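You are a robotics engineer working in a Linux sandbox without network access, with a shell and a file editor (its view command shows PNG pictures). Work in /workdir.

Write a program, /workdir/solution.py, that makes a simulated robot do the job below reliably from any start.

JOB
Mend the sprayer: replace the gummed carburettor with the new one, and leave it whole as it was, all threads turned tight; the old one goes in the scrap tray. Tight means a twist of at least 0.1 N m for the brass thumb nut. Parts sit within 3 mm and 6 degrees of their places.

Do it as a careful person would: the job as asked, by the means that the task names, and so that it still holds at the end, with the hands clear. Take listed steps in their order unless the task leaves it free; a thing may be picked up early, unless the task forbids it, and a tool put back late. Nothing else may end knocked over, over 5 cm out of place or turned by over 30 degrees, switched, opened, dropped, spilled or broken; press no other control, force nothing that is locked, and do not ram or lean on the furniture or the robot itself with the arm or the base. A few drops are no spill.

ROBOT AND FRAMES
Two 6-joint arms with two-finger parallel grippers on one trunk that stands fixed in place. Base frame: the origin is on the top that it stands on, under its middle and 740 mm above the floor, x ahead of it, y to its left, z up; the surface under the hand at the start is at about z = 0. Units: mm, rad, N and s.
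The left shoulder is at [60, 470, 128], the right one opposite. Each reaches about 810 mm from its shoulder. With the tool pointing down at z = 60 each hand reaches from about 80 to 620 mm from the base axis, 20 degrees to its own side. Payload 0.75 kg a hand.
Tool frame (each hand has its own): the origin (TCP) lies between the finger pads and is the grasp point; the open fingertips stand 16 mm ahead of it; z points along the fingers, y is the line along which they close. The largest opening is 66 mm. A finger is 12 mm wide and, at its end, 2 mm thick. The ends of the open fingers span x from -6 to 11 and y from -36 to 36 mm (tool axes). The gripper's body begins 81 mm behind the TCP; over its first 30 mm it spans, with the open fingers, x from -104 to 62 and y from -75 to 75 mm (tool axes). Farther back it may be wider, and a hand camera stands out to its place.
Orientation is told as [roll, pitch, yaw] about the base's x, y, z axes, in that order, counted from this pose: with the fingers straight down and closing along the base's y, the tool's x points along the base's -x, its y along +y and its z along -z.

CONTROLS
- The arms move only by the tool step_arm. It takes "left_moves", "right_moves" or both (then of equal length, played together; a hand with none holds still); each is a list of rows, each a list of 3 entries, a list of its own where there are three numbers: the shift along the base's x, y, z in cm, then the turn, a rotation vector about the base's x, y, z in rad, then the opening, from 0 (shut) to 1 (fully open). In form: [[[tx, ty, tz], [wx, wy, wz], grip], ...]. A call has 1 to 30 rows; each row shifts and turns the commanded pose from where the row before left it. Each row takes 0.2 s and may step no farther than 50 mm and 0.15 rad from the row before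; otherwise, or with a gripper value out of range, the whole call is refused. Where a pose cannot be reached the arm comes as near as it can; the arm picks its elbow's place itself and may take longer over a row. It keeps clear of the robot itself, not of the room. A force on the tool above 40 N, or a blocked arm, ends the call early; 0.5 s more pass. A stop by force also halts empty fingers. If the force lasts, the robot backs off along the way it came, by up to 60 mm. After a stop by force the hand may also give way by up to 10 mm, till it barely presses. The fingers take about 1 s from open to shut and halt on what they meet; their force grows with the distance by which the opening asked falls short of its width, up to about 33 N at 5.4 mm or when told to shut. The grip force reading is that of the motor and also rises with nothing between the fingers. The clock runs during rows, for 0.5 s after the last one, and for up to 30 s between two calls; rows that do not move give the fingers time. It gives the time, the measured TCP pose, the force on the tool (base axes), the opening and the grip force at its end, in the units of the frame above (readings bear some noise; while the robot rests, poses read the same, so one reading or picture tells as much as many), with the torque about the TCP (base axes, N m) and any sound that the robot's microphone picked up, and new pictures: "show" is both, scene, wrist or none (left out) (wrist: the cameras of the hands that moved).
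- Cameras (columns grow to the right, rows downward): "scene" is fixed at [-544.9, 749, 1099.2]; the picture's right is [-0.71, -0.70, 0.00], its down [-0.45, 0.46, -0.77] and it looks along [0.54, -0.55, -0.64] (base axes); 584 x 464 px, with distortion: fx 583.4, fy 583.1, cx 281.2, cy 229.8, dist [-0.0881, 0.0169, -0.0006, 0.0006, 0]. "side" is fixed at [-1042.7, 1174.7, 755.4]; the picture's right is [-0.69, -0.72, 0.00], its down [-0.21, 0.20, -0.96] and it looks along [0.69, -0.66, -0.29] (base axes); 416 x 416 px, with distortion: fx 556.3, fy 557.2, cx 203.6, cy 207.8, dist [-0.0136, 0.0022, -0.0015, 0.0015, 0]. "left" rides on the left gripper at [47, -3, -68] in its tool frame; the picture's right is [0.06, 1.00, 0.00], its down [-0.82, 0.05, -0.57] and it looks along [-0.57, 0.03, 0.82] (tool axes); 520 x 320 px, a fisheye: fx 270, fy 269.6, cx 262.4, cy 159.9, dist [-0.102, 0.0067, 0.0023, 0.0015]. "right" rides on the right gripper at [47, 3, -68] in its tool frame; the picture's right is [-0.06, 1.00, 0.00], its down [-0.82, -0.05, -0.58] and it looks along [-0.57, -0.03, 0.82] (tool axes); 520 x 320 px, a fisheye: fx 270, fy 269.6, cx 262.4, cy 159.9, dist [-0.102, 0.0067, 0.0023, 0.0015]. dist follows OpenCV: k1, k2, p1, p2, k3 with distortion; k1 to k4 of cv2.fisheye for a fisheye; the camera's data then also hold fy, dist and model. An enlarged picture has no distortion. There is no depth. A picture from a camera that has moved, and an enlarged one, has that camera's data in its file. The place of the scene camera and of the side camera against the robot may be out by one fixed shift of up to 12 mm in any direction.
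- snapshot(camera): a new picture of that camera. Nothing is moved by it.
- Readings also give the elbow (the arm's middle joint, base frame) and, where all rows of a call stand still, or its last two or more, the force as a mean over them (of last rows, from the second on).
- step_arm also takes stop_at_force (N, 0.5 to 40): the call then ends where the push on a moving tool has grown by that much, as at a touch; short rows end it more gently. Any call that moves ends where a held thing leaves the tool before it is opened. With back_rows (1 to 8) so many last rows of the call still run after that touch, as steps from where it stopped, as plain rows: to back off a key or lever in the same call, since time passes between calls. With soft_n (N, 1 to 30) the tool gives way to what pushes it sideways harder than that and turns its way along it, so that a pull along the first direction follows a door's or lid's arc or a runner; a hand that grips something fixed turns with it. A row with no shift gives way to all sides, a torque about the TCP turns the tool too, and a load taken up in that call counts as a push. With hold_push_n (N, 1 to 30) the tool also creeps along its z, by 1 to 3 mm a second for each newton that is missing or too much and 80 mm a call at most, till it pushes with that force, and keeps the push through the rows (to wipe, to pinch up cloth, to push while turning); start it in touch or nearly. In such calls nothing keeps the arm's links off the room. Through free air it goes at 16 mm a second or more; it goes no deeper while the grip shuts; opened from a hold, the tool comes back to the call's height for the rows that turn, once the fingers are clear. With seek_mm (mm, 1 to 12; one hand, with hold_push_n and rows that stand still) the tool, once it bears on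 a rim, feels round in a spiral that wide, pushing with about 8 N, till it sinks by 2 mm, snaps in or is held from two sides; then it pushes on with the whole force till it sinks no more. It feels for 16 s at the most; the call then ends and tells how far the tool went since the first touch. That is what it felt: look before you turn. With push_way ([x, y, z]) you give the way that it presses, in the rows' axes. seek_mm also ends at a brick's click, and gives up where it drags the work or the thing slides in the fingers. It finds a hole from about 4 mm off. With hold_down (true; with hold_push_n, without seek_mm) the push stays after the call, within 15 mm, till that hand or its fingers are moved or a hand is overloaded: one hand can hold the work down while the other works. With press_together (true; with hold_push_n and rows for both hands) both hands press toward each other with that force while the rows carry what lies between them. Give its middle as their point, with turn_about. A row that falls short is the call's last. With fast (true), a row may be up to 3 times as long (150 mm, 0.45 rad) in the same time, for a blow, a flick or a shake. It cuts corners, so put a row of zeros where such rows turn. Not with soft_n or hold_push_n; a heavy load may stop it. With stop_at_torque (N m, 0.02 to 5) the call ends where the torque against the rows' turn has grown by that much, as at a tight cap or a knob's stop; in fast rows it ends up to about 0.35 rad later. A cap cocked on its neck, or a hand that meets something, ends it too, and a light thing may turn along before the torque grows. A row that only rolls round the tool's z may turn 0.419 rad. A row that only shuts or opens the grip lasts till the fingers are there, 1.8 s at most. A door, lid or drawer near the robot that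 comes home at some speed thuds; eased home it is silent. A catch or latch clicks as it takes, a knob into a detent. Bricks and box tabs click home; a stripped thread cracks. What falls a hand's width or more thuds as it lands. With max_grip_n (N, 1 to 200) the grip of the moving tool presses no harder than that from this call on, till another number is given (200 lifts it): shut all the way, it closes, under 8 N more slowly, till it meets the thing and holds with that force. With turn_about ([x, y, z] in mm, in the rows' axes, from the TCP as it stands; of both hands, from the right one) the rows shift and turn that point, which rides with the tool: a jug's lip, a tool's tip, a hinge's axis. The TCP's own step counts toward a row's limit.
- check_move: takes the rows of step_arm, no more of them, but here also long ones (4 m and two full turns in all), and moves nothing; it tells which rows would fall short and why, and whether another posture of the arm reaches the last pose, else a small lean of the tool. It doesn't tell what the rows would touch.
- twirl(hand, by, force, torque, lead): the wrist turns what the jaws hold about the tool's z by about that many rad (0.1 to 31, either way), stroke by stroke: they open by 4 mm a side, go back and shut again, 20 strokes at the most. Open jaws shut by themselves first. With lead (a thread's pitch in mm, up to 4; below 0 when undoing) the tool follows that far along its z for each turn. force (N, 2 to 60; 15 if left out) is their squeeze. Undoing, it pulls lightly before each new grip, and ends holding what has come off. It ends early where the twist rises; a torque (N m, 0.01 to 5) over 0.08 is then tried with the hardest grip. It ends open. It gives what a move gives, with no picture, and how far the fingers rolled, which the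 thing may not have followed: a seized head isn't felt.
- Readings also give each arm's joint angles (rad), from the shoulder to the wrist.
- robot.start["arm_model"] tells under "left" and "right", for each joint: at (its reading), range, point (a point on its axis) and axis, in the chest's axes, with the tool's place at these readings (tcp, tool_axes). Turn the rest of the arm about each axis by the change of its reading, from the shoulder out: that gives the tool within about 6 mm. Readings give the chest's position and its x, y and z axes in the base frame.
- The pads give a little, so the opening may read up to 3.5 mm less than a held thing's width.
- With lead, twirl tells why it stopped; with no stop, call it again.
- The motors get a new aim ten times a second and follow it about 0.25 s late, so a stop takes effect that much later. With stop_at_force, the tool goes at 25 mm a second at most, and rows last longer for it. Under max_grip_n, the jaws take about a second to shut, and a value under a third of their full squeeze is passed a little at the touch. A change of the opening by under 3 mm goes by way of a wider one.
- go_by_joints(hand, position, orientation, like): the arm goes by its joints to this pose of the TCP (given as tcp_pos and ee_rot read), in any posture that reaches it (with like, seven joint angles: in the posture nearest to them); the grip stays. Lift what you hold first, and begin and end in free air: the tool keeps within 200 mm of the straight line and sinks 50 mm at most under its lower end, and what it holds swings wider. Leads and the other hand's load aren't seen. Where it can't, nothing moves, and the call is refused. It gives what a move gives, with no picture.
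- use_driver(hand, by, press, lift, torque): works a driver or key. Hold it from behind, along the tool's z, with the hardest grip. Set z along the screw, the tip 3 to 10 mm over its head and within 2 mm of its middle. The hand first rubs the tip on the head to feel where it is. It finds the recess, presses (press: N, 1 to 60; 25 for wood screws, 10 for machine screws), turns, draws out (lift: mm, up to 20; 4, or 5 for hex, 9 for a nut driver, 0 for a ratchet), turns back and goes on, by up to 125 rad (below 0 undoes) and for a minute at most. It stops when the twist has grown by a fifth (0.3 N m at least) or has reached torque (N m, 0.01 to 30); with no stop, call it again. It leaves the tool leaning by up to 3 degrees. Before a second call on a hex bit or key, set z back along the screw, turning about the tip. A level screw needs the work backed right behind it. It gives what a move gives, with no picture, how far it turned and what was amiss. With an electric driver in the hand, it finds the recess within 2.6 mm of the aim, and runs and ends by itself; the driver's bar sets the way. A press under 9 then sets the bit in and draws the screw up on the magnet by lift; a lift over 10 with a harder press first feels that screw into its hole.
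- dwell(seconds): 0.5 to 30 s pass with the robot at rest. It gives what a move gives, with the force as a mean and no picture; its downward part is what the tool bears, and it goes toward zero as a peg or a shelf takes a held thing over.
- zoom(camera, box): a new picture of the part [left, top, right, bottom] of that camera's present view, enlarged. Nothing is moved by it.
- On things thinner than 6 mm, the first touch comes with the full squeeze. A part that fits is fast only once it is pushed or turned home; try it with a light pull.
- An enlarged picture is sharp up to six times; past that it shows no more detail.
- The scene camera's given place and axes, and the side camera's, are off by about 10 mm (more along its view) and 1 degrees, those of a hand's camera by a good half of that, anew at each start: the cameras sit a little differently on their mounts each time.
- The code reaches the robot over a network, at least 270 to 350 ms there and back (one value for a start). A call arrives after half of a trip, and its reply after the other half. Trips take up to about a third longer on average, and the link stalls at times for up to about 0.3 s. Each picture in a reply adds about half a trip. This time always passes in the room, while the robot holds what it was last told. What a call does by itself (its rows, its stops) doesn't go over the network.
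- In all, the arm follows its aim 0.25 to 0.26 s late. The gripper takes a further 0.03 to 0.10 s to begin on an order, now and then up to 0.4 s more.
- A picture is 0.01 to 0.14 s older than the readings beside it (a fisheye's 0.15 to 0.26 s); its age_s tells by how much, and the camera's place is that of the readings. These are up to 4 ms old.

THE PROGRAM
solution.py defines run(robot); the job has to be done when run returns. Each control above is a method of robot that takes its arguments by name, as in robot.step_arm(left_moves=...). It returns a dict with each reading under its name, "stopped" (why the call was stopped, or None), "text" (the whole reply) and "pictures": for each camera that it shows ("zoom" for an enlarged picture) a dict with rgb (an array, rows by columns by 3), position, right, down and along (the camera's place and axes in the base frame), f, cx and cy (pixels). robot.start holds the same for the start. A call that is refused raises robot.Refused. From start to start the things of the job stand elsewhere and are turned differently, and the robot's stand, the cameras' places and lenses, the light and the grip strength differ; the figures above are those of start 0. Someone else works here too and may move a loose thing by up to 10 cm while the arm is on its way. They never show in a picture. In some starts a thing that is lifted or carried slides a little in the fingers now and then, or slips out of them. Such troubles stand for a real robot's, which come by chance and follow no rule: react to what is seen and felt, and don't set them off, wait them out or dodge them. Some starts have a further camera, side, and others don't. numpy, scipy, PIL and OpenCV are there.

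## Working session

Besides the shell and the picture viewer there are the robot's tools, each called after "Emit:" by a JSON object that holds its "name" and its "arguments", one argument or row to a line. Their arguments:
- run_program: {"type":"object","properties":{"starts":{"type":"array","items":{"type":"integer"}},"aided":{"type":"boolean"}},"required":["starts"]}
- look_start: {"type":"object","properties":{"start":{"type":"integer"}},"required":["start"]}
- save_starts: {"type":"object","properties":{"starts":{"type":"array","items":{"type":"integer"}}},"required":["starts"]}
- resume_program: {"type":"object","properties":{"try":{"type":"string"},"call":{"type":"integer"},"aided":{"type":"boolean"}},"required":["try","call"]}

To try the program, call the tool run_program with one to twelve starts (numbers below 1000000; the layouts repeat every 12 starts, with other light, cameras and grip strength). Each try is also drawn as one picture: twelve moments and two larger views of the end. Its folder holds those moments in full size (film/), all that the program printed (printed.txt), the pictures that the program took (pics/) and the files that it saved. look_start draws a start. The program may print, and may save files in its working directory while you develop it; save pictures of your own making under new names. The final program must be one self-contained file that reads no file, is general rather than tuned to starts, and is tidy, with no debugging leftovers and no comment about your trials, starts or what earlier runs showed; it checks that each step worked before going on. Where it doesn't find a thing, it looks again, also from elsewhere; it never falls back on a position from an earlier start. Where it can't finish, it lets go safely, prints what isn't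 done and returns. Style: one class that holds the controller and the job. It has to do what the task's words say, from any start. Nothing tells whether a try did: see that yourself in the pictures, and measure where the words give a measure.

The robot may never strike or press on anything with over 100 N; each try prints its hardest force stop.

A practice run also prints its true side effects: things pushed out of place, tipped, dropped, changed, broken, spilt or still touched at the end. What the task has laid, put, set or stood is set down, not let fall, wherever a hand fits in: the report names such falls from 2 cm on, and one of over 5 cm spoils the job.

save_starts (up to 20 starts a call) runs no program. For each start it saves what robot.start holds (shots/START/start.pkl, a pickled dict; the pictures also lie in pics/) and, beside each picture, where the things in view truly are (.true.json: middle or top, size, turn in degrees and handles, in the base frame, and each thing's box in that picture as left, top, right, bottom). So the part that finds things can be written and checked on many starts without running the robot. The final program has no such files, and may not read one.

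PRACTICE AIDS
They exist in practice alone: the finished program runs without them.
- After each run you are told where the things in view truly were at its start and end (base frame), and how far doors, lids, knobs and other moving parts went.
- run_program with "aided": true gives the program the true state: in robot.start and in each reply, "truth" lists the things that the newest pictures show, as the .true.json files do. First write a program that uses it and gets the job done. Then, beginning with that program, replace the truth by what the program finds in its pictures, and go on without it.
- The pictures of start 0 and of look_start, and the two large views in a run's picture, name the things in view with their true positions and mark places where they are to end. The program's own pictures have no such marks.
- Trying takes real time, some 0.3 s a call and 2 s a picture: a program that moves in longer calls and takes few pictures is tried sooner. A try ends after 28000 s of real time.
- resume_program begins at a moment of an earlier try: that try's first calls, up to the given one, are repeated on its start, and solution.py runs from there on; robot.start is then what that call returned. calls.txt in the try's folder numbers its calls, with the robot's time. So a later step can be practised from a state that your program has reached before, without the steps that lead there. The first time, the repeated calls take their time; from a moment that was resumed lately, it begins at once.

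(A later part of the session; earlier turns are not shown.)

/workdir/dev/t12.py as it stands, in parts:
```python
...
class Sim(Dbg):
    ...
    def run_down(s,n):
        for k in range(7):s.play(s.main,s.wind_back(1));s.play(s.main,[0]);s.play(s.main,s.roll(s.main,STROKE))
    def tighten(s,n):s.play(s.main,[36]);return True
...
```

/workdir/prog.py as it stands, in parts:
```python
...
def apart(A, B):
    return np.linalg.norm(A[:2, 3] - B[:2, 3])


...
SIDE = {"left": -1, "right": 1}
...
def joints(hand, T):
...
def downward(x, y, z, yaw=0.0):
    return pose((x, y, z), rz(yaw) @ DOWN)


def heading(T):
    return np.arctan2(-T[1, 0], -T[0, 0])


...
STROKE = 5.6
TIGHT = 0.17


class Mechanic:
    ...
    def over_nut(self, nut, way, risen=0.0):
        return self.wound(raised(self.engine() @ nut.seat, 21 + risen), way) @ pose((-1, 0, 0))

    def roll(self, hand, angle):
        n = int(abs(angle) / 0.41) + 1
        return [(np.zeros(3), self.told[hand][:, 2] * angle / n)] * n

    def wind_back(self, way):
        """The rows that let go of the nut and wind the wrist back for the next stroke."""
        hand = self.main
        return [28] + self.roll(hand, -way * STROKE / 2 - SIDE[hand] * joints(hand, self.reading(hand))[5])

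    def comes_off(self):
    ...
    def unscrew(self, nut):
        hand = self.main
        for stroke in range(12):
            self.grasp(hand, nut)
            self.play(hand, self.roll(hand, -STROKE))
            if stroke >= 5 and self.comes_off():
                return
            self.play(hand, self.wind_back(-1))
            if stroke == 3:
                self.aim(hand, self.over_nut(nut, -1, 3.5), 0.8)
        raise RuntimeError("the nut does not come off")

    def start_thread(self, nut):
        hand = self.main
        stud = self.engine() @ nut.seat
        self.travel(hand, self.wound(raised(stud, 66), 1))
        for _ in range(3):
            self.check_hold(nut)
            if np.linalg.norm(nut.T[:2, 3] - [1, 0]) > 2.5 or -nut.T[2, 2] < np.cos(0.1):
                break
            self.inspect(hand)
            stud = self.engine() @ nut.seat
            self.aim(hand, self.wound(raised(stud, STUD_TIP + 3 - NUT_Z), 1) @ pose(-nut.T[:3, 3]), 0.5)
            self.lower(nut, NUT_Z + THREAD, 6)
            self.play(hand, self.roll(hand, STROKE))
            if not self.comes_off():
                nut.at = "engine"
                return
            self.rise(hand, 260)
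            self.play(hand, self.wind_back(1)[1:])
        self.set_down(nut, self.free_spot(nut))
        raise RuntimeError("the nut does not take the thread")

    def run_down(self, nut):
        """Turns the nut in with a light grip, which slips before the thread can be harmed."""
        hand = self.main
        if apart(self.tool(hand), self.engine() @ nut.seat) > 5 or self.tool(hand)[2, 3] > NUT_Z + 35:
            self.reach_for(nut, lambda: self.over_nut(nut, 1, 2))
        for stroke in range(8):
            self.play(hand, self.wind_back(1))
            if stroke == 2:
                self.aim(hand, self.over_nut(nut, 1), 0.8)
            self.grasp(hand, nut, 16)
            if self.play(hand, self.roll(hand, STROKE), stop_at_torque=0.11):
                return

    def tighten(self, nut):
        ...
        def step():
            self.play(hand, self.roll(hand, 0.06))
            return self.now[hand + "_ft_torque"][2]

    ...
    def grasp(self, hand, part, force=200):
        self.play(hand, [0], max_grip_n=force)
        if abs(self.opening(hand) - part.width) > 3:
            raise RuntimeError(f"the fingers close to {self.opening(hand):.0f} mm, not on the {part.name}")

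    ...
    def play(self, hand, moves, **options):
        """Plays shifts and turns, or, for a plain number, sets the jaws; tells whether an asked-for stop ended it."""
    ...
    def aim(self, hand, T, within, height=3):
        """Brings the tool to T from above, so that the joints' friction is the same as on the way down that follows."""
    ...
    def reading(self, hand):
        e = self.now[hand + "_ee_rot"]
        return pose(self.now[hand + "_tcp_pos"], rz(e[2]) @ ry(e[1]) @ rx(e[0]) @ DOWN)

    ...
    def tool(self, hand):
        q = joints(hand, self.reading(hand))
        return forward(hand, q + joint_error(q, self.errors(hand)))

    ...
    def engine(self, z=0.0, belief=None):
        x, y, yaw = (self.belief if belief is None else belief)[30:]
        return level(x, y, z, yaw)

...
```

```bash
cd /workdir; grep "^==" runs/022_start109/trace.txt; awk '/== tighten the second/{p=1} p' runs/022_start109/trace.txt | cut -c1-160 | tr -s ' ' | head -120
```

```text
== find the sprayer calls 0 t=0 real 0
== take off the first nut calls 18 t=45 real 68
== take off the second nut calls 63 t=176 real 172
== take off the air filter calls 109 t=294 real 281
== put the gummed carburettor in the scrap tray calls 127 t=340 real 335
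== fit the new carburettor calls 171 t=439 real 424
== refit the air filter calls 241 t=580 real 546
== tighten the first nut calls 265 t=633 real 611
== tighten the second nut calls 367 t=848 real 842
== clear the left hand calls 475 t=1054 real 1027
== clear the right hand calls 476 t=1059 real 1029
== tighten the second nut calls 367 t=848 real 842
368 t=855 l follow n=14 [ -2.1 150.7 127.5] [-0.1 0.6 30. ] F [ 0. -1.7 3.5] Mz 0.04 o 39.8 g 0.1 
 search 1 brass 0.83 [ 2.4 153.2 0. 0. ] 0.0s
 fit 52 measure 0.95 doubt 0.1 [-0.7 -0.6 -0.1] [-0. 0. 0.1]
370 t=858 l pick_up.go n=5 [ 0.8 153.2 48.2] [-0.3 0.1 29.7] F [-0.9 -1.1 3.9] Mz 0.07 o 39.8 g 0.1 
 fit 53 measure 0.91 doubt 0.2 [-1.2 0.3 0.2] [ 0. -0. -0.7]
372 t=860 l close_in.go n=1 [ 1.9 153.5 42.8] [-0. -0.1 29.9] F [-0.5 -1.3 4. ] Mz 0.0 o 39.8 g 0.0 
373 t=862 l aim n=5 [ 1.8 153.4 35.7] [-0. -0.1 30.1] F [-0.7 -1.2 4.1] Mz -0.01 o 39.8 g 0.1 
374 t=864 l close_in n=4 [ 1.8 152.5 23.4] [ 0. -0.1 30.1] F [-0.5 -1.2 4.7] Mz 0.05 o 39.8 g 0.1 
375 t=865 l close_in n=2 [ 2.1 152.8 20.6] [-0.1 -0.1 30.1] F [-1. -2. 4.2] Mz -0.02 o 39.8 g 0.0 
376 t=866 l grasp n=1 [ 2. 153.3 19.6] [ 0.1 -0.2 30.1] F [0.8 2.3 5.6] Mz 0.02 o 18.5 g 32.7 
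377 t=868 l pick_up.rise n=3 [ 3.1 159.3 34.9] [ 1.3 -1.2 29.9] F [ 0.1 -0.1 -7.8] Mz -0.06 o 18.5 g 33.1 
378 t=870 l pick_up.rise n=3 [ 2.7 156.8 99.1] [ 1.3 -1.1 29.8] F [ 0.7 0. -7.3] Mz -0.02 o 18.5 g 33.0 
 fit 54 check_hold 0.92 doubt 0.1 [ 0.1 -0.2 0.3] [ 0.2 -0.4 0. ]
 held [ 1.6 0. 19.2] [ 0. -0.2 30. ]
380 t=874 l follow n=17 [147.3 35.2 276.1] [-1.1 0.5 81.9] F [ 0.9 -4.1 5.6] Mz -0.04 o 18.5 g 33.0 
 fit 55 check_hold 0.78 doubt 0.5 [ 0.8 0.4 -0.5] [-0.5 0.9 0. ]
 held [ 0.7 -0. 19.8] [ 0.6 0.6 30. ]
 fit 56 inspect 0.74 doubt 0.3 [ 0.3 0. -0.1] [-0. -0.1 -0.1]
383 t=878 l aim n=7 [149.6 40. 230.7] [-0. -0.6 82.6] F [ 2.8 -13.8 8.2] Mz 0.03 o 18.5 g 32.9 
384 t=880 l aim n=6 [149.4 39.9 233.5] [ 0.1 -0.5 82.1] F [ 2.3 -14.7 5.9] Mz 0.02 o 18.5 g 32.8 
385 t=882 l aim n=5 [148.8 41.4 234.8] [ 0.1 0.1 82.1] F [ 2.1 -16.5 5.4] Mz 0.0 o 18.5 g 33.8 
386 t=886 l lower n=15 [148.9 41. 227.8] [-0.4 1.7 82.2] F [-0.1 2. -4.8] Mz 0.04 o 18.2 g 33.0 row 14 (left hand): the force on the tool changed by as muc
387 t=889 l start_thread n=14 [148.1 40.5 227. ] [ -0.1 0.8 121.5] F [ 0.5 -7.2 -1.4] Mz 0.05 o 18.2 g 33.1 
388 t=891 l comes_off n=3 [148.1 40.4 227.2] [ -0.3 0. 121.3] F [ -2. 6.2 -20.9] Mz 0.03 o 18.2 g 32.8 
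389 t=892 l comes_off n=1 [148.1 40.4 227.3] [ -0.5 -0.5 121.4] F [ -1.9 8.1 -26.2] Mz 0.01 o 18.2 g 33.2 
390 t=893 l comes_off n=4 [148. 40.6 227.2] [ -0.1 0.4 121.3] F [ 2.5 -15.7 7.9] Mz 0.04 o 18.2 g 33.0 
391 t=898 l run_down n=15 [150.3 41.7 223.1] [ 0.4 0.4 83.8] F [ 1.7 -9.1 1.8] Mz 0.01 o 28.5 g 0.0 
392 t=899 l grasp n=1 [149.1 41.8 223.3] [ 0.3 0.5 84.5] F [ 1.4 -6.3 -0.4] Mz -0.05 o 18.4 g 15.6 
393 t=904 l run_down n=14 [152.2 34.6 226.4] [ 0.3 1.8 124.2] F [ 6.7 -31. 7.7] Mz 0.08 o 17.3 g 14.6 
394 t=908 l run_down n=15 [150.9 41.8 222.8] [ 0.4 0.3 83.5] F [ 2.8 -11.5 2.1] Mz 0.0 o 28.1 g 0.0 
395 t=910 l grasp n=1 [149.2 41.6 222.9] [ 0.4 0.4 83.7] F [ 3.2 -15.1 2.7] Mz -0.01 o 18.5 g 15.8 
396 t=915 l run_down n=14 [151.9 34.8 225.9] [ 0. 1.5 123.7] F [ 6.1 -30.3 6.8] Mz 0.12 o 17.4 g 15.4 
397 t=919 l run_down n=15 [150.1 41.7 222.9] [ 0.3 0.3 83.4] F [ 2.3 -10.8 1.5] Mz 0.03 o 28.4 g 0.0 
398 t=921 l aim n=6 [149.8 42.3 228.4] [-0.2 0.1 82.7] F [ 2.4 -12.1 4.3] Mz 0.03 o 28.4 g 0.1 
399 t=923 l aim n=5 [149.6 41.6 225.5] [-0.2 0.3 82.4] F [ 2.2 -9.7 5. ] Mz 0.02 o 28.4 g 0.1 
400 t=924 l grasp n=1 [149.1 41.5 224.3] [-0.1 0.3 82. ] F [ 1.8 -6.8 1.9] Mz 0.01 o 18.7 g 14.6 
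401 t=929 l run_down n=14 [149.7 38. 224.9] [ -0.4 0.4 121.9] F [ 3.6 -18.4 7.1] Mz -0.04 o 18.3 g 14.3 
402 t=933 l run_down n=15 [149.7 40.5 221.5] [ 0.2 0.1 83.3] F [ 4.6 -14.5 4.6] Mz 0.01 o 28.5 g 0.1 
403 t=935 l grasp n=1 [148.8 40.7 221.7] [ 0.2 0.1 83.3] F [ 2.1 -8. -0.6] Mz 0.02 o 18.8 g 14.4 
404 t=940 l run_down n=14 [150.8 36.8 224. ] [ -0.4 0.9 123.5] F [ 5.2 -22.8 5.5] Mz 0.06 o 18.3 g 16.3 
405 t=944 l run_down n=15 [149.3 40.4 221.3] [ 0.1 0.1 83.3] F [ 3.9 -15.9 6.2] Mz -0.03 o 28.3 g 0.1 
406 t=946 l grasp n=1 [149. 40.4 221.4] [ 0.1 0.1 83.3] F [ 2.4 -12.3 3. ] Mz 0.0 o 19.2 g 14.3 
407 t=950 l run_down n=14 [150.6 36.8 223.4] [ -0.3 0.9 123.2] F [ 5. -22.4 5.9] Mz 0.01 o 18.6 g 14.8 
408 t=954 l run_down n=15 [149.5 41. 221.7] [ 0.1 0. 83.5] F [ 4.4 -14.2 5.7] Mz 0.03 o 28.3 g 0.1 
409 t=956 l grasp n=1 [149.1 41. 221.8] [ 0. 0. 83.6] F [ 3.6 -12.1 3.3] Mz -0.02 o 18.9 g 16.2 
410 t=960 l run_down n=14 [149.9 37.5 223.3] [ -0.5 0.4 123.9] F [ 4.1 -21.7 6. ] Mz 0.0 o 18.5 g 14.2 
411 t=964 l run_down n=15 [149.4 40.6 221.4] [ 0.2 0. 83.1] F [ 2.8 -15.1 5.5] Mz -0.02 o 28.3 g 0.1 
412 t=966 l grasp n=1 [148.9 40.6 221.5] [ 0.2 -0.1 83.2] F [ 2.6 -13.7 2.7] Mz 0.0 o 18.7 g 16.1 
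413 t=971 l run_down n=14 [161.8 34. 222.9] [ -0. 1.8 157.1] F [ 1.6 -2.5 -1. ] Mz 0.02 o 8.8 g 2.8 row 14 (left hand): the torque grew by the amount asked
414 t=974 l tighten n=14 [156.3 55.6 223.8] [ 2.2 4.9 -78.8] F [-2.9 -0.8 1.6] Mz -0.05 o 28.2 g 1.1 row 9 (left hand): the force on the tool passed its li
RECOVER [('gummed carburettor', 'tray'), ('new carburettor', 'engine'), ('air filter', 'engine'), ('thumb nut', 'engine'), ('thumb nut', 'engine'), ('scrap tray
415 t=976 l recover n=1 [164.5 58.3 223.9] [ 2.6 5.1 -78.3] F [-0.2 0.6 0.3] Mz -0.04 o 42.1 g 0.0 stops so far: 1, the hardest at 55 N
416 t=977 l recover.rise n=3 [164.3 59.5 280.3] [ 2.7 5.2 -78.3] F [-3.3 13.6 -8.2] Mz -0.03 o 42.1 g 0.1 stops so far: 1, the hardest at 55 N
417 t=978 r recover n=1 [ 300. -406.8 336.2] [1. 2.4 0.1] F [0. 0. 0.5] Mz 0.0 o 66.0 g 0.1 stops so far: 1, the hardest at 55 N
418 t=983 l follow n=21 [151.9 40.6 259.2] [ 0.5 -2. 82.3] F [-0.8 6.4 -4.1] Mz -0.04 o 40.2 g 0.1 stops so far: 1, the hardest at 55 N
 fit 57 inspect 0.72 doubt 2.6 [ 0.3 -0.8 0.2] [-0. -0.1 -0.3]
420 t=985 l close_in.go n=1 [150.5 38.8 246.3] [ 0.1 -0.8 82.3] F [ 3.4 -16.4 6.2] Mz 0.0 o 40.2 g 0.1 stops so far: 1, the hardest at 55 N
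421 t=987 l aim n=5 [148.8 41.1 241.1] [ 0. 0.2 82.2] F [ 3.6 -17.1 5.7] Mz 0.0 o 40.2 g 0.1 stops so far: 1, the hardest at 55 N
422 t=989 l close_in n=4 [148.4 41.9 231.7] [ 0. 0.3 82.1] F [ 3.2 -16.4 6.4] Mz 0.04 o 40.2 g 0.1 stops so far: 1, the hardest at 55 N
423 t=990 l close_in n=2 [148.3 41.7 227.5] [ 0. 0.3 82.1] F [ 3.4 -15.4 5.7] Mz 0.03 o 40.2 g 0.1 stops so far: 1, the hardest at 55 N
424 t=992 l run_down n=2 [148.3 41.8 227.2] [ 0. 0.3 84.4] F [ 3.1 -14.9 5.3] Mz -0.03 o 28.1 g 0.1 stops so far: 1, the hardest at 55 N
425 t=993 l grasp n=1 [149.3 41.9 226.9] [-0.1 0.3 84.6] F [ 4.3 -14.2 2.1] Mz -0.07 o 18.4 g 15.7 stops so far: 1, the hardest at 55 N
426 t=996 l run_down n=14 [151.4 39.2 227. ] [ -0.9 -1.4 -13.7] F [ 0.9 -4.2 4. ] Mz -0.18 o 19.0 g 16.1 row 5 (left hand): the torque grew by the amount ask
427 t=998 l tighten n=6 [152.2 41. 228.4] [-2. -0.2 85.7] F [-1.8 12.4 -6.6] Mz -0.01 o 27.7 g 0.1 stops so far: 1, the hardest at 55 N
428 t=1000 l aim n=5 [147.4 39.2 226.7] [-0.1 0. 82.2] F [ 0.5 -4.9 5.3] Mz 0.03 o 27.7 g 0.1 stops so far: 1, the hardest at 55 N
429 t=1002 l aim n=5 [148.6 40.4 224. ] [ 0.1 -0.3 81.8] F [ 1.8 -6.4 4.9] Mz 0.0 o 27.7 g 0.0 stops so far: 1, the hardest at 55 N
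430 t=1003 l step n=1 [149.1 40.1 221. ] [ 0.1 -0.3 78.7] F [ 1.1 -11.2 6.6] Mz 0.06 o 27.6 g 0.0 stops so far: 1, the hardest at 55 N
431 t=1004 l step n=1 [149.5 40.3 221. ] [ 0.2 -0.3 75.3] F [ 0.9 -9.9 4.6] Mz 0.01 o 27.6 g 0.0 stops so far: 1, the hardest at 55 N
432 t=1005 l step n=1 [149.9 40.4 221.2] [ 0.2 -0.1 71.8] F [ 1.9 -5.7 3.1] Mz 0.03 o 27.7 g 0.0 stops so far: 1, the hardest at 55 N
433 t=1006 l step n=1 [150.2 40.4 221.2] [ 0.2 -0.1 68.3] F [ 2. -10.4 5.7] Mz 0.04 o 27.6 g 0.1 stops so far: 1, the hardest at 55 N
434 t=1008 l step n=1 [150.4 40.5 221.2] [ 0.2 -0.1 65.2] F [ 2.8 -11.6 5.9] Mz 0.02 o 27.6 g 0.1 stops so far: 1, the hardest at 55 N
435 t=1009 l grasp n=1 [149.8 40.4 221.2] [ 0.3 0.1 64.7] F [ 2.3 -9.1 3.7] Mz -0.03 o 18.3 g 33.1 stops so far: 1, the hardest at 55 N
436 t=1010 l step n=1 [149.9 40.4 221.2] [ 0.3 0.1 61.7] F [ 0. -1.8 0.3] Mz 0.03 o 18.4 g 32.9 stops so far: 1, the hardest at 55 N
437 t=1011 l step n=1 [150. 40.5 221.2] [ 0.3 0.2 58.9] F [ 0. -1.3 0.5] Mz 0.09 o 18.3 g 33.2 stops so far: 1, the hardest at 55 N
438 t=1012 l step n=1 [149.9 40.2 221.2] [ 0.2 0.4 55.8] F [ 2.7 -12.6 7.4] Mz 0.08 o 18.3 g 33.6 stops so far: 1, the hardest at 55 N
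439 t=1013 l step n=1 [150. 40.2 221.2] [ 0.2 0.4 51.8] F [ 2.6 -7.9 1. ] Mz 0.09 o 18.3 g 33.3 stops so far: 1, the hardest at 55 N
440 t=1014 l step n=1 [150.1 40.2 221.2] [ 0. 0.4 48.5] F [ 1.6 -8. 4.7] Mz 0.08 o 18.3 g 33.1 stops so far: 1, the hardest at 55 N
441 t=1015 l step n=1 [150.1 40.2 221.1] [-0. 0.5 44.7] F [ 2.2 -14. 7.1] Mz 0.09 o 18.3 g 32.9 stops so far: 1, the hardest at 55 N
442 t=1016 l step n=1 [150.2 40.2 221.1] [-0.1 0.5 41.7] F [ 2.8 -7.8 2.7] Mz 0.1 o 18.3 g 33.2 stops so far: 1, the hardest at 55 N
443 t=1017 l step n=1 [150.2 40.1 221.1] [-0.1 0.6 38.1] F [ 1.8 -12. 4.7] Mz 0.11 o 18.3 g 33.0 stops so far: 1, the hardest at 55 N
444 t=1018 l step n=1 [150.3 40.1 221.1] [-0.2 0.7 34.5] F [ 1.5 -11.7 7.1] Mz 0.11 o 18.3 g 33.6 stops so far: 1, the hardest at 55 N
445 t=1019 l step n=1 [150.3 40. 221.1] [-0.2 0.7 31.1] F [ 2.1 -8.5 5. ] Mz 0.12 o 18.3 g 32.9 stops so far: 1, the hardest at 55 N
446 t=1020 l step n=1 [150.4 40. 221.1] [-0.3 0.8 27.9] F [ 1.4 -4.3 -0.3] Mz 0.1 o 18.3 g 33.0 stops so far: 1, the hardest at 55 N
447 t=1022 l step n=1 [150.4 39.9 221.1] [-0.3 0.9 24.2] F [ 1.8 -10.9 4.9] Mz 0.15 o 18.3 g 33.0 stops so far: 1, the hardest at 55 N
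448 t=1023 l step n=1 [150.3 39.8 221. ] [-0.4 0.9 20.7] F [ 2.8 -14.8 7.8] Mz 0.16 o 18.3 g 32.9 stops so far: 1, the hardest at 55 N
449 t=1024 l step n=1 [150.3 39.7 221.1] [-0.6 0.9 17.7] F [ 0.7 -5.1 -0.1] Mz 0.1 o 18.3 g 33.3 stops so far: 1, the hardest at 55 N
450 t=1025 l step n=1 [150.3 39.7 221.1] [-0.6 0.9 14.2] F [ 2. -10.4 4.6] Mz 0.15 o 18.3 g 32.5 stops so far: 1, the hardest at 55 N
451 t=1026 l step n=1 [150.3 39.6 221.1] [-0.8 0.9 11. ] F [ 1.1 -4.4 0. ] Mz 0.13 o 18.3 g 33.1 stops so far: 1, the hardest at 55 N
452 t=1027 l tighten n=1 [150. 38.5 221.5] [-1.2 1. 9.8] F [ 1.5 -9. 3.4] Mz 0.03 o 36.0 g 0.1 stops so far: 1, the hardest at 55 N
453 t=1029 l run_down n=5 [150.4 43. 223. ] [ 0.1 -0.1 84.5] F [-2.8 12. -5.6] Mz -0.04 o 28.3 g 0.0 stops so far: 1, the hardest at 55 N
454 t=1031 l grasp n=1 [149.5 42.8 222.9] [ 0.1 -0.2 84.5] F [-1.1 4.7 -0.3] Mz -0.08 o 18.4 g 15.1 stops so far: 1, the hardest at 55 N
455 t=1032 l run_down n=14 [149.8 42.4 222.8] [-0. -0.2 78.9] F [-0.9 -1.1 0.8] Mz 0.0 o 18.9 g 13.3 row 2 (left hand): the torque grew by the amount asked; 
456 t=1034 l tighten n=2 [150.2 42.9 223.1] [-0.3 -0.2 84.7] F [-1.8 2.4 -2.3] Mz -0.03 o 27.8 g 0.1 stops so far: 1, the hardest at 55 N
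457 t=1036 l aim n=6 [149.3 41.1 227.2] [-0. 0.4 82.6] F [ 1.2 -5.6 4.5] Mz 0.04 o 27.8 g 0.0 stops so far: 1, the hardest at 55 N
458 t=1037 l step n=1 [149.3 41.1 226.9] [-0.1 0.3 79. ] F [ 0.5 -2.4 3.2] Mz 0.01 o 27.8 g 0.0 stops so far: 1, the hardest at 55 N
459 t=1038 l step n=1 [149.2 41.3 226.8] [-0. 0.4 75.9] F [0.3 1.4 0.5] Mz 0.03 o 27.8 g 0.0 stops so far: 1, the hardest at 55 N
460 t=1039 l step n=1 [149.1 41.5 226.7] [-0.1 0.2 72.3] F [ 0.2 1. -0.7] Mz 0.04 o 27.8 g 0.0 stops so far: 1, the hardest at 55 N
461 t=1040 l step n=1 [147.9 41.3 226.9] [ 0.3 0.4 68.8] F [-0.5 3.1 -0.8] Mz -0.01 o 27.8 g 0.0 stops so far: 1, the hardest at 55 N
462 t=1041 l step n=1 [147.6 42.2 226.7] [ 0.5 0.2 65.5] F [-0.5 3.3 0. ] Mz 0.06 o 27.8 g 0.1 stops so far: 1, the hardest at 55 N
463 t=1043 l grasp n=1 [150.3 42. 226.6] [ 0.2 0.3 65.5] F [-1.9 7.9 -0.3] Mz -0.01 o 19.1 g 32.7 stops so far: 1, the hardest at 55 N
464 t=1044 l step n=1 [150.5 42.2 226.6] [ 0.4 0.3 63. ] F [ 0.2 -1.7 4.2] Mz 0.18 o 19.1 g 32.7 stops so far: 1, the hardest at 55 N
465 t=1045 l step n=1 [151. 42.4 226.5] [ 0.5 0.3 59.6] F [ 0.2 6.1 -0.6] Mz 0.13 o 19.2 g 33.0 stops so far: 1, the hardest at 55 N
466 t=1046 l step n=1 [151.5 42.7 226.5] [ 0.5 0.3 56.1] F [-1.1 9.7 0.4] Mz 0.03 o 18.4 g 33.6 stops so far: 1, the hardest at 55 N
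467 t=1047 l step n=1 [151.7 42.9 226.5] [ 0.6 0.4 52.3] F [0.4 2.2 0.7] Mz 0.04 o 18.5 g 33.3 stops so far: 1, the hardest at 55 N
468 t=1048 l step n=1 [151.8 42.7 226.5] [ 0.6 0.4 49.6] F [-1.9 12.4 0.1] Mz 0.15 o 18.5 g 32.7 stops so far: 1, the hardest at 55 N
469 t=1049 l step n=1 [151.9 42.6 226.5] [ 0.6 0.5 46.8] F [-0.5 4.4 -0.6] Mz 0.25 o 18.5 g 33.1 stops so far: 1, the hardest at 55 N
470 t=1050 l step n=1 [152.3 42.6 226.6] [ 0.6 0.6 44. ] F [-0.1 2. 0.6] Mz 0.4 o 18.7 g 32.6 stops so far: 1, the hardest at 55 N
471 t=1051 l step n=1 [152.8 42.7 226.6] [ 0.6 0.6 40.5] F [-0.6 9.6 -0.1] Mz 0.34 o 18.7 g 33.0 stops so far: 1, the hardest at 55 N
472 t=1052 l tighten n=1 [150.1 42.2 226.8] [ 0.7 0.6 37.7] F [-1.3 8.8 -3.7] Mz 0.05 o 35.3 g 0.2 stops so far: 1, the hardest at 55 N
473 t=1054 l screw_on.rise n=2 [149.6 42.6 258.7] [ 0.6 0.9 37.6] F [-2.8 12.4 -7.6] Mz 0.03 o 35.3 g 0.0 stops so far: 1, the hardest at 55 N
 fit 58 inspect 0.77 doubt 1.9 [ 0.4 -0.6 -0.1] [-0.1 -0.2 0.1]
 fit 59 sits 0.66 doubt 1.0 [ 0.5 0.4 -0.2] [-0. 0.1 -0. ]
== clear the left hand calls 475 t=1054 real 1027
476 t=1059 l follow n=15 [298.2 409. 327.3] [-0.7 1.2 0.2] F [-6.5 0.8 -7.4] Mz 0.04 o 35.3 g 0.1 stops so far: 1, the hardest at 55 N
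== clear the right hand calls 476 t=1059 real 1029
477 t=1060 r follow n=1 [ 302.6 -409.9 324.5] [ 0.2 0.6 -0. ] F [8.4 2.7 7.3] Mz 0.0 o 66.0 g 0.1 stops so far: 1, the hardest at 55 N
END real 1030
```

```bash
cd /workdir; awk '/== tighten the first/{p=1} /== tighten the second/{p=0} p' runs/022_start109/trace.txt | cut -c1-130 | tr -s ' ' | grep -v "fit\|search" | sed -n 12,200p | awk '{ if ($4=="step") {printf "%s ", $(NF-4)} else print}' | sed 's/t=[0-9]* l //' | cut -c1-150
```

```text
279 follow n=45 [149.5 78.2 273.7] [ 1.3 0.6 83.1] F [ 0.8 -4.3 5.7] Mz 0.03 o 18.5 g 33.4 
 held [ 2.1 0.7 19.7] [ 0.7 -1. 150.1]
282 aim n=7 [152.7 85.6 231.4] [ 0.4 -0.6 84. ] F [ 3.9 -12.3 6.7] Mz -0.07 o 18.5 g 33.0 
283 aim n=6 [150.8 87.3 232.4] [ 0.4 -0.6 83.9] F [ 3.4 -14.4 5.7] Mz -0.01 o 18.5 g 32.6 
284 aim n=6 [150.2 86. 236.3] [-0. -0. 83.1] F [ 3.8 -13. 5.1] Mz 0.02 o 18.5 g 32.9 
285 aim n=5 [149.8 87.3 235. ] [-0. -0. 83.1] F [ 2.9 -14.1 5.2] Mz 0.0 o 18.5 g 32.9 
286 aim n=5 [150.1 86.6 236.8] [-0.1 0.1 83.5] F [ 3.3 -12.3 4.1] Mz -0.03 o 18.5 g 33.4 
287 lower n=17 [149.2 87.3 226.9] [-0.4 0.8 83.5] F [-0.5 1.9 -5.1] Mz -0.05 o 18.5 g 33.3 row 15 (left hand): the forc
288 start_thread n=14 [147.3 86.5 226.1] [ 0.2 1.4 123. ] F [ 0.3 -5.3 0.2] Mz 0.03 o 18.5 g 33.0 
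289 comes_off n=3 [147.3 86.5 226.3] [ -0.1 0.5 122.7] F [ -2.4 3.9 -21.6] Mz 0.03 o 18.5 g 33.4 
290 comes_off n=1 [147.1 86.6 227.3] [ -0.3 -0.2 122.5] F [ -2.3 7. -26. ] Mz -0.01 o 18.5 g 33.1 
291 comes_off n=4 [147.1 86.8 227.2] [ 0.1 1. 122.5] F [ 1.5 -11.1 8.3] Mz 0.0 o 18.5 g 33.2 
292 run_down n=15 [148.9 87.2 226.5] [-0.2 0.4 85. ] F [ 0. -4.3 1. ] Mz 0.0 o 28.2 g 0.1 
293 grasp n=1 [149.2 87.3 226.5] [-0.3 0.5 85.6] F [ 0.1 -2.8 0.4] Mz 0.01 o 18.7 g 14.7 
294 run_down n=14 [147.8 85.7 226.2] [ 0.2 1.4 125.1] F [ 1. -5.2 0.1] Mz 0.03 o 18.3 g 14.6 
295 run_down n=15 [148.7 87.6 226.8] [-0.2 0.4 84.2] F [ 0.6 -3.7 1.8] Mz 0.03 o 27.6 g 0.2 
296 grasp n=1 [149.3 87.2 225.9] [-0.2 0.4 84.6] F [ 1.3 -5.4 3. ] Mz -0.08 o 18.5 g 14.7 
297 run_down n=14 [148. 85.5 225.6] [ 0.2 1.5 124.2] F [ 1.5 -8.6 1.9] Mz 0.0 o 18.5 g 15.6 
298 run_down n=15 [149.1 86.4 226.5] [-0.5 0.5 84.7] F [ 1.2 -5.8 1.6] Mz 0.03 o 27.5 g 0.1 
299 aim n=5 [149.5 87.2 228.9] [-0. 0.5 83.7] F [ 0. -4.3 4.6] Mz 0.02 o 27.5 g 0.1 
300 aim n=5 [149.8 86.3 225.7] [ 0.2 0.1 83.7] F [ 0.7 -1.4 5. ] Mz 0.02 o 27.5 g 0.0 
301 grasp n=1 [149.3 86.3 223.8] [ 0.2 -0.1 83.8] F [-2.5 7.1 0.6] Mz -0.04 o 18.5 g 14.3 
302 run_down n=14 [147.8 85.5 223.2] [ -0. 0.4 123. ] F [-2.3 3.5 0.7] Mz 0.03 o 18.3 g 14.1 
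303 run_down n=15 [149. 85.5 221.4] [ 0.2 -0.5 84.6] F [ 1.4 -8. 3.8] Mz 0.03 o 27.7 g 0.0 
304 grasp n=1 [149.2 85.7 221.3] [ 0.1 -0.5 85.2] F [ 1.6 -6. 2.7] Mz -0.03 o 19.2 g 13.8 
305 run_down n=14 [148.1 84.9 221. ] [ -0.2 0. 124.9] F [ 0.9 -7.3 4.8] Mz 0.07 o 19.1 g 13.0 
306 run_down n=15 [149.6 85. 221.4] [ 0.1 -0.4 84.6] F [ 2.7 -6.2 3.7] Mz -0.04 o 28.4 g 0.0 
307 grasp n=1 [149.1 84.9 221.3] [ 0.2 -0.4 84.8] F [ 2.1 -6.5 4.2] Mz 0.02 o 18.8 g 14.1 
308 run_down n=14 [148.4 84.9 221.2] [ -0.1 0.3 124.2] F [-0.4 0. -0.4] Mz 0.05 o 18.4 g 14.6 
309 run_down n=15 [149.2 84.7 221.2] [ 0.1 -0.6 84.8] F [ 1.1 -9. 5.4] Mz 0.03 o 27.6 g 0.1 
310 grasp n=1 [148.9 84.4 221.2] [ 0.3 -0.3 85.1] F [ 1.9 -9.5 5. ] Mz -0.03 o 19.0 g 14.8 
311 run_down n=14 [148.9 83.9 221. ] [ -0.2 0.4 124.7] F [ 0. -5.2 0.3] Mz 0.1 o 18.8 g 13.7 
312 run_down n=15 [149. 84. 221.1] [ 0.3 -0.3 84.3] F [ 0.7 -9.3 3.4] Mz -0.04 o 27.5 g 0.1 
313 grasp n=1 [149.1 84.2 221. ] [ 0.2 -0.4 84.8] F [ 1.2 -9.7 6.1] Mz -0.01 o 19.0 g 15.5 
314 run_down n=14 [147.6 85.5 221.1] [ -0. 0. 124.7] F [-0.4 2.1 -0.1] Mz 0.08 o 18.5 g 16.2 
315 run_down n=15 [148.3 83.6 221. ] [ 0.4 -0.2 83.9] F [ 1.8 -11.6 6.8] Mz -0.01 o 27.5 g 0.0 
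316 grasp n=1 [149.1 84. 221.1] [ 0.3 -0.2 84.7] F [ 1.7 -9.2 5.4] Mz 0.05 o 18.7 g 14.1 
317 run_down n=14 [164.8 84.8 221.7] [ 0.3 -1.4 3.8] F [ 4. -7.2 2.3] Mz -0.01 o 14.8 g 3.2 row 6 (left hand): the tor
318 tighten n=5 [153.5 87.1 221.6] [-1.5 -1.5 86.1] F [-3.4 9.4 -3.2] Mz -0.02 o 28.5 g 1.2 
319 aim n=6 [153.1 81.8 226.2] [-0.3 0.2 84.5] F [ 1.1 -7.4 4.8] Mz 0.01 o 28.4 g 0.2 
320 aim n=5 [152.5 85.3 221.3] [ 0. -0.5 83.7] F [ 4.2 -13.5 5. ] Mz 0.06 o 28.4 g 0.1 
321 aim n=6 [151. 85.7 224.2] [ 0.1 -0. 83.6] F [ 2.2 -12.7 4. ] Mz 0.04 o 28.1 g 0.2 
322 aim n=5 [149.4 86.1 224.5] [ 0.1 -0. 83.4] F [ 3. -11.8 4.4] Mz 0.0 o 28.1 g 0.1 
0.03 -0.01 -0.01 0.03 0.02 328 grasp n=1 [150. 85.8 223.8] [-0.2 0.6 66.3] F [ 2.7 -14.3 4.2] Mz 0.0 o 19.0 g 32.8 
0.04 0.04 0.07 0.08 0.07 0.08 0.01 0.07 0.07 0.03 0.05 0.09 0.12 0.13 0.13 0.17 345 tighten n=1 [149.1 86.5 224.1] [-0.3 1. 11.3] F [ 1.2 -2.1 -1.5] M
346 run_down n=5 [148.3 88.4 224.2] [ 0.1 -0.1 85.7] F [-1.1 5.1 -5.8] Mz 0.03 o 28.4 g 0.1 
347 grasp n=1 [149.1 88.3 224.3] [-0. -0.1 86. ] F [-0.5 3.9 -2.2] Mz 0.01 o 18.5 g 14.9 
348 run_down n=14 [151.3 88.8 224.4] [-0. -0.1 64.6] F [0.7 2.9 0.2] Mz -0.14 o 18.8 g 14.6 row 3 (left hand): the torqu
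349 tighten n=2 [151.7 89.2 224.4] [-0.3 -0.3 86.5] F [-0.6 2.8 -2.2] Mz 0.0 o 27.7 g 0.0 
350 aim n=5 [150.3 85.1 229.4] [-0.5 0.5 84.2] F [ 1.3 -1.9 4.7] Mz 0.03 o 27.7 g 0.0 
351 aim n=5 [148.5 85.7 224.2] [ 0.3 -0.1 83.2] F [ 0.6 -3.7 5.3] Mz 0.03 o 27.7 g 0.1 
352 aim n=5 [148.8 85.3 224.3] [ 0.2 0.1 83.1] F [ 0.7 -2.8 4.7] Mz -0.02 o 27.7 g 0.0 
0.02 0.07 0.0 0.01 0.04 358 grasp n=1 [149.9 85.8 222.7] [ 0.2 0.1 66.3] F [ 1. -0.5 1.4] Mz 0.0 o 18.6 g 32.9 
0.15 0.21 0.19 0.3 0.26 364 tighten n=1 [150.2 85.7 222.7] [ 0.2 0.3 49.2] F [ 0.2 1.4 -0.1] Mz 0.0 o 36.0 g 0.1 
365 screw_on.rise n=2 [150.1 87.1 257.1] [ 0.4 0.2 49. ] F [-1.8 11.5 -6.1] Mz 0.02 o 36.0 g 0.0 
```

```bash
cd /workdir; awk '/== tighten the first/{p=1} p' runs/022_start111/trace.txt | cut -c1-130 | tr -s ' ' | grep "lower\|start_thread\|run_down\|grasp\|step\|tighten\|aim" | awk '{ if ($4=="step") {printf "%s ", $(NF-4)} else print}' | sed 's/t=[0-9]* l //' | cut -c1-150 | head -90
```

```text
== tighten the first nut calls 198 t=496 real 498
204 aim n=5 [143.2 205. 34.6] [ 0.1 0.3 59.9] F [ 0. -1.7 4.9] Mz -0.07 o 39.7 g 0.0 
207 grasp n=1 [143.1 205.8 19.5] [ 0.2 0.3 59.9] F [-1. 3.8 2.9] Mz 0.02 o 18.6 g 29.1 
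214 aim n=7 [156.6 21.8 229.6] [ 0. -1.1 82.6] F [ 3.6 -16.5 7.7] Mz 0.0 o 18.4 g 29.4 
215 aim n=6 [155.9 20.8 233.6] [ 0.2 -0.4 82.6] F [ 4.2 -17.3 5.5] Mz 0.0 o 18.4 g 28.9 
216 aim n=5 [155.3 22.5 234.3] [-0.1 0.2 82.6] F [ 3.3 -17.4 5.3] Mz 0.0 o 18.4 g 29.4 
217 aim n=5 [156.2 23.5 238.1] [-0.1 0.3 82.1] F [ 2.1 -13.4 5.7] Mz 0.03 o 18.4 g 29.0 
218 aim n=5 [155.8 23.5 238.3] [ 0.2 0.3 82.4] F [ 2.7 -10.9 5.1] Mz -0.02 o 18.4 g 29.3 
219 aim n=5 [156.4 23. 238. ] [ 0. 0.4 82.7] F [ 2.1 -8.3 6.1] Mz -0.02 o 18.4 g 28.7 
220 lower n=18 [156.6 22. 230.1] [-0.1 0.5 82.6] F [ 2.4 -7.9 3. ] Mz -0.01 o 18.4 g 28.9 row 9 (left hand): the force
221 start_thread n=14 [155.8 22. 229.2] [ 0.4 1.3 122. ] F [-0.5 -3.2 -2.7] Mz 0.05 o 18.4 g 28.9 
225 run_down n=15 [156.4 23.6 231.1] [-0.1 0.4 83.6] F [ 1.9 -8. 4.9] Mz -0.01 o 28.3 g 0.0 
226 grasp n=1 [156.8 23.7 230.7] [-0.1 0.3 83.8] F [ 0.3 -3.5 3. ] Mz 0.03 o 19.2 g 15.0 
227 run_down n=14 [154. 24.6 229.6] [ 0.3 0.8 123.3] F [-3.9 10.4 -0.7] Mz 0.05 o 18.5 g 16.3 
228 run_down n=15 [157. 23.2 229.7] [-0.2 0.3 83.3] F [ 2.5 -10.3 5.3] Mz -0.06 o 27.6 g 0.1 
229 grasp n=1 [156.7 23.2 229.7] [-0.2 0.3 83.7] F [ 1. 0.5 -0.4] Mz 0.02 o 19.3 g 14.0 
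230 run_down n=14 [155.6 21.7 228.9] [ 0.4 1.2 123. ] F [-0.9 -0.6 -0.6] Mz 0.09 o 18.5 g 16.5 
231 run_down n=15 [156.5 23. 232. ] [-0.3 0.4 83.4] F [ 0.4 -2.9 1.8] Mz 0.01 o 27.2 g 0.0 
232 aim n=5 [156.5 22.5 225.3] [-0.1 0. 83.1] F [ 1.6 -6.6 4.5] Mz 0.02 o 27.2 g 0.0 
233 grasp n=1 [156.6 22.5 225.2] [-0.1 0. 83.1] F [ 1.2 -9. 8.6] Mz 0.01 o 19.1 g 14.0 
234 run_down n=14 [155.8 21.9 224.2] [ 0.1 0.8 122.3] F [-1.4 5.2 -0.4] Mz 0.05 o 19.0 g 13.6 
235 run_down n=15 [156.1 22. 223.9] [-0. 0. 83.] F [ 1.3 -7.2 5. ] Mz -0.02 o 28.2 g 0.1 
236 grasp n=1 [156.8 22. 223.1] [ 0. 0.1 83.6] F [ 0.3 -0.9 0.9] Mz -0.01 o 19.0 g 13.5 
237 run_down n=14 [155.9 21.6 222.6] [ 0.1 0.8 123.3] F [-2. 8.7 -2.1] Mz 0.05 o 18.9 g 13.7 
238 run_down n=15 [156. 21.4 224.5] [ 0.1 0. 82.8] F [ 1.6 -8.3 4.8] Mz 0.02 o 28.1 g 0.1 
239 grasp n=1 [156.8 21.4 222.9] [ 0. -0.1 83.4] F [ 1.5 -4.7 1.2] Mz -0.01 o 19.0 g 13.6 
240 run_down n=14 [156. 21.7 222.1] [ 0.1 0.7 122.8] F [-3.1 8.4 -3.6] Mz 0.0 o 19.0 g 13.6 
241 run_down n=15 [156.1 22.2 224.9] [-0. 0.2 83.2] F [-1. 2.3 -1.1] Mz 0.03 o 28.1 g 0.1 
242 grasp n=1 [156.7 22.2 224.3] [-0.1 0.2 83.5] F [-0.5 1.5 -0.2] Mz 0.03 o 18.8 g 17.4 
243 run_down n=14 [155.8 21.7 223.2] [ 0.1 0.7 123. ] F [-3.2 10.1 -1.9] Mz 0.05 o 19.0 g 16.8 
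244 run_down n=15 [155.8 21.4 224.8] [-0. 0.2 83.2] F [ 1.4 -7.5 4.7] Mz -0.05 o 27.9 g 0.0 
245 grasp n=1 [156.8 21.2 223.9] [-0. 0.2 83.6] F [-1. 2.4 -0.5] Mz 0.03 o 18.7 g 14.0 
246 run_down n=14 [159.1 21.4 223.9] [ 0.1 -1. 14.8] F [ 0.2 -1.6 0.1] Mz -0.02 o 19.0 g 17.3 row 4 (left hand): the to
247 tighten n=4 [159.8 22.9 225.8] [-1.7 -1.2 84.3] F [-2.1 13.5 -6.1] Mz -0.01 o 27.8 g 0.0 
248 aim n=5 [154.9 20.1 224.2] [-0. -0.2 82.8] F [ 1.9 -7.2 4.6] Mz 0.03 o 27.8 g 0.1 
249 aim n=5 [155.8 20.7 221.6] [-0.1 -0.2 82.4] F [ 2.1 -14.2 7.7] Mz 0.0 o 27.8 g 0.0 
250 aim n=6 [156.4 21.7 225.1] [-0.1 -0.3 82.4] F [ 2.7 -13. 5. ] Mz 0.0 o 27.8 g 0.0 
0.02 0.02 0.02 0.05 -0.01 256 grasp n=1 [156.9 21.2 222.9] [ 0.1 0.1 65.5] F [ 3.6 -16.3 6.5] Mz 0.01 o 18.3 g 29.0 
0.17 0.23 0.2 0.26 261 tighten n=1 [157.2 21. 223. ] [-0. 0.7 51.6] F [ 1.3 -5.4 0.5] Mz 0.01 o 36.2 g 0.1 
== tighten the second nut calls 264 t=639 real 636
270 aim n=5 [ 22.2 193.1 34.8] [ 0. 0.2 60.2] F [ 0. -1.2 4.3] Mz -0.02 o 40.2 g 0.0 
271 aim n=5 [ 22.1 192.1 34.8] [ 0.2 -0.2 60. ] F [-0.3 -0.6 3.9] Mz 0.01 o 40.2 g 0.0 
274 grasp n=1 [ 22.2 192.2 18.8] [ 0.1 0.1 59.5] F [ 0. -4.5 3.5] Mz 0.01 o 19.1 g 29.2 
281 aim n=7 [155.3 64.3 229.4] [ 0.3 -1.1 84. ] F [ 2.2 -9.6 3.9] Mz 0.04 o 19.1 g 28.6 
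282 aim n=6 [155.4 63.8 233.4] [ 0. -0. 83.7] F [ 3. -13. 4.9] Mz 0.04 o 19.1 g 28.5 
283 aim n=5 [155. 63.7 235.6] [ 0. 0.1 83.4] F [ 4.5 -13.6 4.2] Mz 0.01 o 19.1 g 29.5 
284 aim n=5 [154.5 65. 233.3] [-0. -0.1 83.3] F [ 3.7 -14.8 5.3] Mz -0.02 o 19.1 g 29.0 
285 lower n=15 [155.3 64.9 229.6] [-0.6 1. 83.2] F [ 0.5 0.8 -1. ] Mz 0.0 o 19.1 g 29.1 row 11 (left hand): the force 
286 start_thread n=14 [155.2 64.4 228.8] [ -0.6 -0.3 123. ] F [ 2.2 -9.1 8.5] Mz -0.03 o 19.1 g 29.1 
290 run_down n=15 [156. 64.5 225.4] [-0.4 0.3 84.8] F [-1.2 4.1 -5.6] Mz 0.03 o 28.0 g 0.0 
291 grasp n=1 [155.1 64.4 225.7] [-0.2 0.3 84.9] F [ 0.5 -1.1 0.2] Mz -0.03 o 19.5 g 13.7 
292 run_down n=14 [156.4 62.3 226.1] [ -0.7 -0.1 124.8] F [ 3.6 -13.7 6. ] Mz 0.02 o 18.2 g 16.6 
293 run_down n=15 [156.2 65. 225.6] [-0.2 0.3 84.4] F [-1.1 4.3 -5.2] Mz 0.01 o 28.4 g 0.1 
294 grasp n=1 [155.4 65. 226.2] [-0.2 0.2 84.5] F [-0.4 1.7 0.4] Mz -0.01 o 18.6 g 16.8 
295 run_down n=14 [155.2 64.4 225.7] [ -0.7 -0.8 124.2] F [ 2.3 -10.9 5.6] Mz 0.0 o 18.5 g 16.4 
296 run_down n=15 [155.7 64.8 225.4] [-0.1 0.5 84.4] F [-0.9 5.8 -5.4] Mz -0.01 o 28.3 g 0.1 
297 aim n=5 [155. 64.6 230.2] [-0.2 0.5 83.9] F [ 1.3 -4.8 4.5] Mz -0.06 o 28.3 g 0.0 
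298 aim n=5 [154.2 65.4 227.9] [-0.2 0.1 83.7] F [ 1.2 -3.9 4.6] Mz 0.0 o 28.3 g 0.0 
299 grasp n=1 [155.2 65.1 227.4] [-0.3 0.3 83.6] F [0.6 1.2 2.7] Mz -0.04 o 19.0 g 13.9 
300 run_down n=14 [155.3 64.3 226.2] [ -1. -0.4 123.2] F [ 3.1 -11.6 10.3] Mz 0.02 o 18.7 g 16.4 
301 run_down n=15 [154.2 64.5 221.5] [-0. -0.3 84. ] F [-0.3 1.2 -3.5] Mz 0.0 o 27.3 g 0.1 
302 grasp n=1 [155.2 64.9 221.6] [-0. -0.4 84.7] F [0. 3.3 0.8] Mz 0.03 o 19.2 g 14.0 
303 run_down n=14 [156.3 62.4 221.9] [ -1. -0.6 124.5] F [ 5.1 -16.5 3.7] Mz 0.03 o 18.4 g 16.6 
304 run_down n=15 [153.3 64.1 221.5] [-0.1 -0. 83.7] F [ 1.9 -8.1 1.2] Mz 0.0 o 28.4 g 0.0 
305 grasp n=1 [155.4 65.7 221.7] [-0. -0.4 84.6] F [-1.3 5.4 -3.2] Mz 0.01 o 18.6 g 16.9 
306 run_down n=14 [155.2 64.2 221.8] [ -1.2 -1.4 123.9] F [ 3.1 -12.3 5.4] Mz -0.01 o 18.5 g 16.6 
307 run_down n=15 [153.9 64.7 221.7] [-0. -0.3 84. ] F [ 0.1 0.9 -2.4] Mz 0.03 o 28.4 g 0.1 
308 grasp n=1 [155.3 65.7 222. ] [-0.3 -0.6 84.7] F [ 1.3 -4.6 0.2] Mz -0.03 o 18.6 g 17.5 
309 run_down n=14 [154.7 64.5 221.8] [ -1.5 -1.2 141.8] F [ 0.9 -2. 1.4] Mz -0.08 o 18.5 g 16.9 row 14 (left hand): th
310 tighten n=14 [151.2 60.5 221.9] [ 1.2 -1.7 84.8] F [ 1. -9.2 3.9] Mz -0.02 o 27.4 g 0.1 
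311 aim n=6 [157.1 66.9 221.5] [ 0.4 -0.6 84.3] F [ 3.5 -14. 4.6] Mz -0.01 o 27.6 g 0.3 
312 aim n=6 [156.3 65.1 224.5] [-0.2 -0.3 83.8] F [ 2.5 -11.9 5. ] Mz 0.01 o 27.6 g 0.2 
313 aim n=5 [156.3 65. 225.8] [-0.2 -0.2 83.6] F [ 3.1 -12.6 4.2] Mz 0.0 o 27.6 g 0.1 
314 aim n=5 [155.1 64.6 225.5] [-0.2 -0.2 83.4] F [ 2.4 -11. 4.2] Mz 0.01 o 27.6 g 0.0 
0.02 0.0 0.0 -0.04 0.02 320 grasp n=1 [156. 65.2 224.6] [ 0.1 0.1 66.5] F [ 0. 0.4 -2.5] Mz 0.0 o 18.6 g 29.2 
0.34 0.31 0.32 324 tighten n=1 [154.4 66.1 225.2] [ 0.5 -0.1 56.2] F [ 0.3 -4.4 0.7] Mz -0.03 o 36.0 g 0.1 
```

```bash
cd /workdir; python3 - <<'EOF'
s=open('prog.py').read()
def rep(a,b,n=1):
    global s
    assert s.count(a)==n,(a,s.count(a))
    s=s.replace(a,b)
rep('''    def roll(self, hand, angle):
        n = int(abs(angle) / 0.41) + 1
''','''    def roll(self, hand, angle, pace=0.41):
        n = int(abs(angle) / pace) + 1
''')
rep('''    def wind_back(self, way):
        """The rows that let go of the nut and wind the wrist back for the next stroke."""
        hand = self.main
        return [28] + self.roll(hand, -way * STROKE / 2 - SIDE[hand] * joints(hand, self.reading(hand))[5])
''','''    def wind_back(self, nut, way):
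        """Lets go of the nut and winds the wrist back for the next stroke, centred again if it has rolled aside."""
        hand = self.main
        here, stud = self.tool(hand), self.engine() @ nut.seat
        if apart(here, stud) > 3.5:
            self.play(hand, [30])
            self.aim(hand, downward(*stud[:2, 3], here[2, 3], heading(here)), 1.2, 4)
        angle = -way * STROKE / 2 - SIDE[hand] * joints(hand, self.reading(hand))[5]
        self.play(hand, [30] + self.roll(hand, angle))
''')
rep('''            self.play(hand, self.wind_back(-1))
''','''            self.wind_back(nut, -1)
''')
rep('''            self.play(hand, self.wind_back(1)[1:])
''','''            self.play(hand, self.roll(hand, -STROKE))
''')
rep('''        """Turns the nut in with a light grip, which slips before the thread can be harmed."""
''','''        """Turns the nut in till the twist grows, at half the pace where it may seat."""
''')
rep('''            self.play(hand, self.wind_back(1))
            if stroke == 2:
                self.aim(hand, self.over_nut(nut, 1), 0.8)
            self.grasp(hand, nut, 16)
            if self.play(hand, self.roll(hand, STROKE), stop_at_torque=0.11):
                return
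''','''            self.wind_back(nut, 1)
            if stroke in (1, 4):
                self.aim(hand, self.over_nut(nut, 1, 2.5), 0.8, 2)
            self.grasp(hand, nut, NUT_GRIP)
            if self.play(hand, self.roll(hand, STROKE, 0.41 if 0 < stroke < 4 else 0.2), stop_at_torque=0.12):
                return
''')
rep('''        self.play(hand, self.wind_back(1))
        self.aim(hand, self.over_nut(nut, 1), 0.8)
        idle = np.mean([step() for _ in range(5)][1:])
        self.grasp(hand, nut)
''','''        self.wind_back(nut, 1)
        self.aim(hand, self.over_nut(nut, 1, 2), 0.8, 2)
        idle = np.mean([step() for _ in range(5)][1:])
        self.grasp(hand, nut, NUT_GRIP)
''')
rep('''TIGHT = 0.17
''','''NUT_GRIP = 30.0
TIGHT = 0.16
''')
open('prog.py','w').write(s)
s=open('dev/t12.py').read()
s=s.replace("s.play(s.main,s.wind_back(1));","s.wind_back(n,1);")
open('dev/t12.py','w').write(s)
EOF
```

```text
(no output)
```

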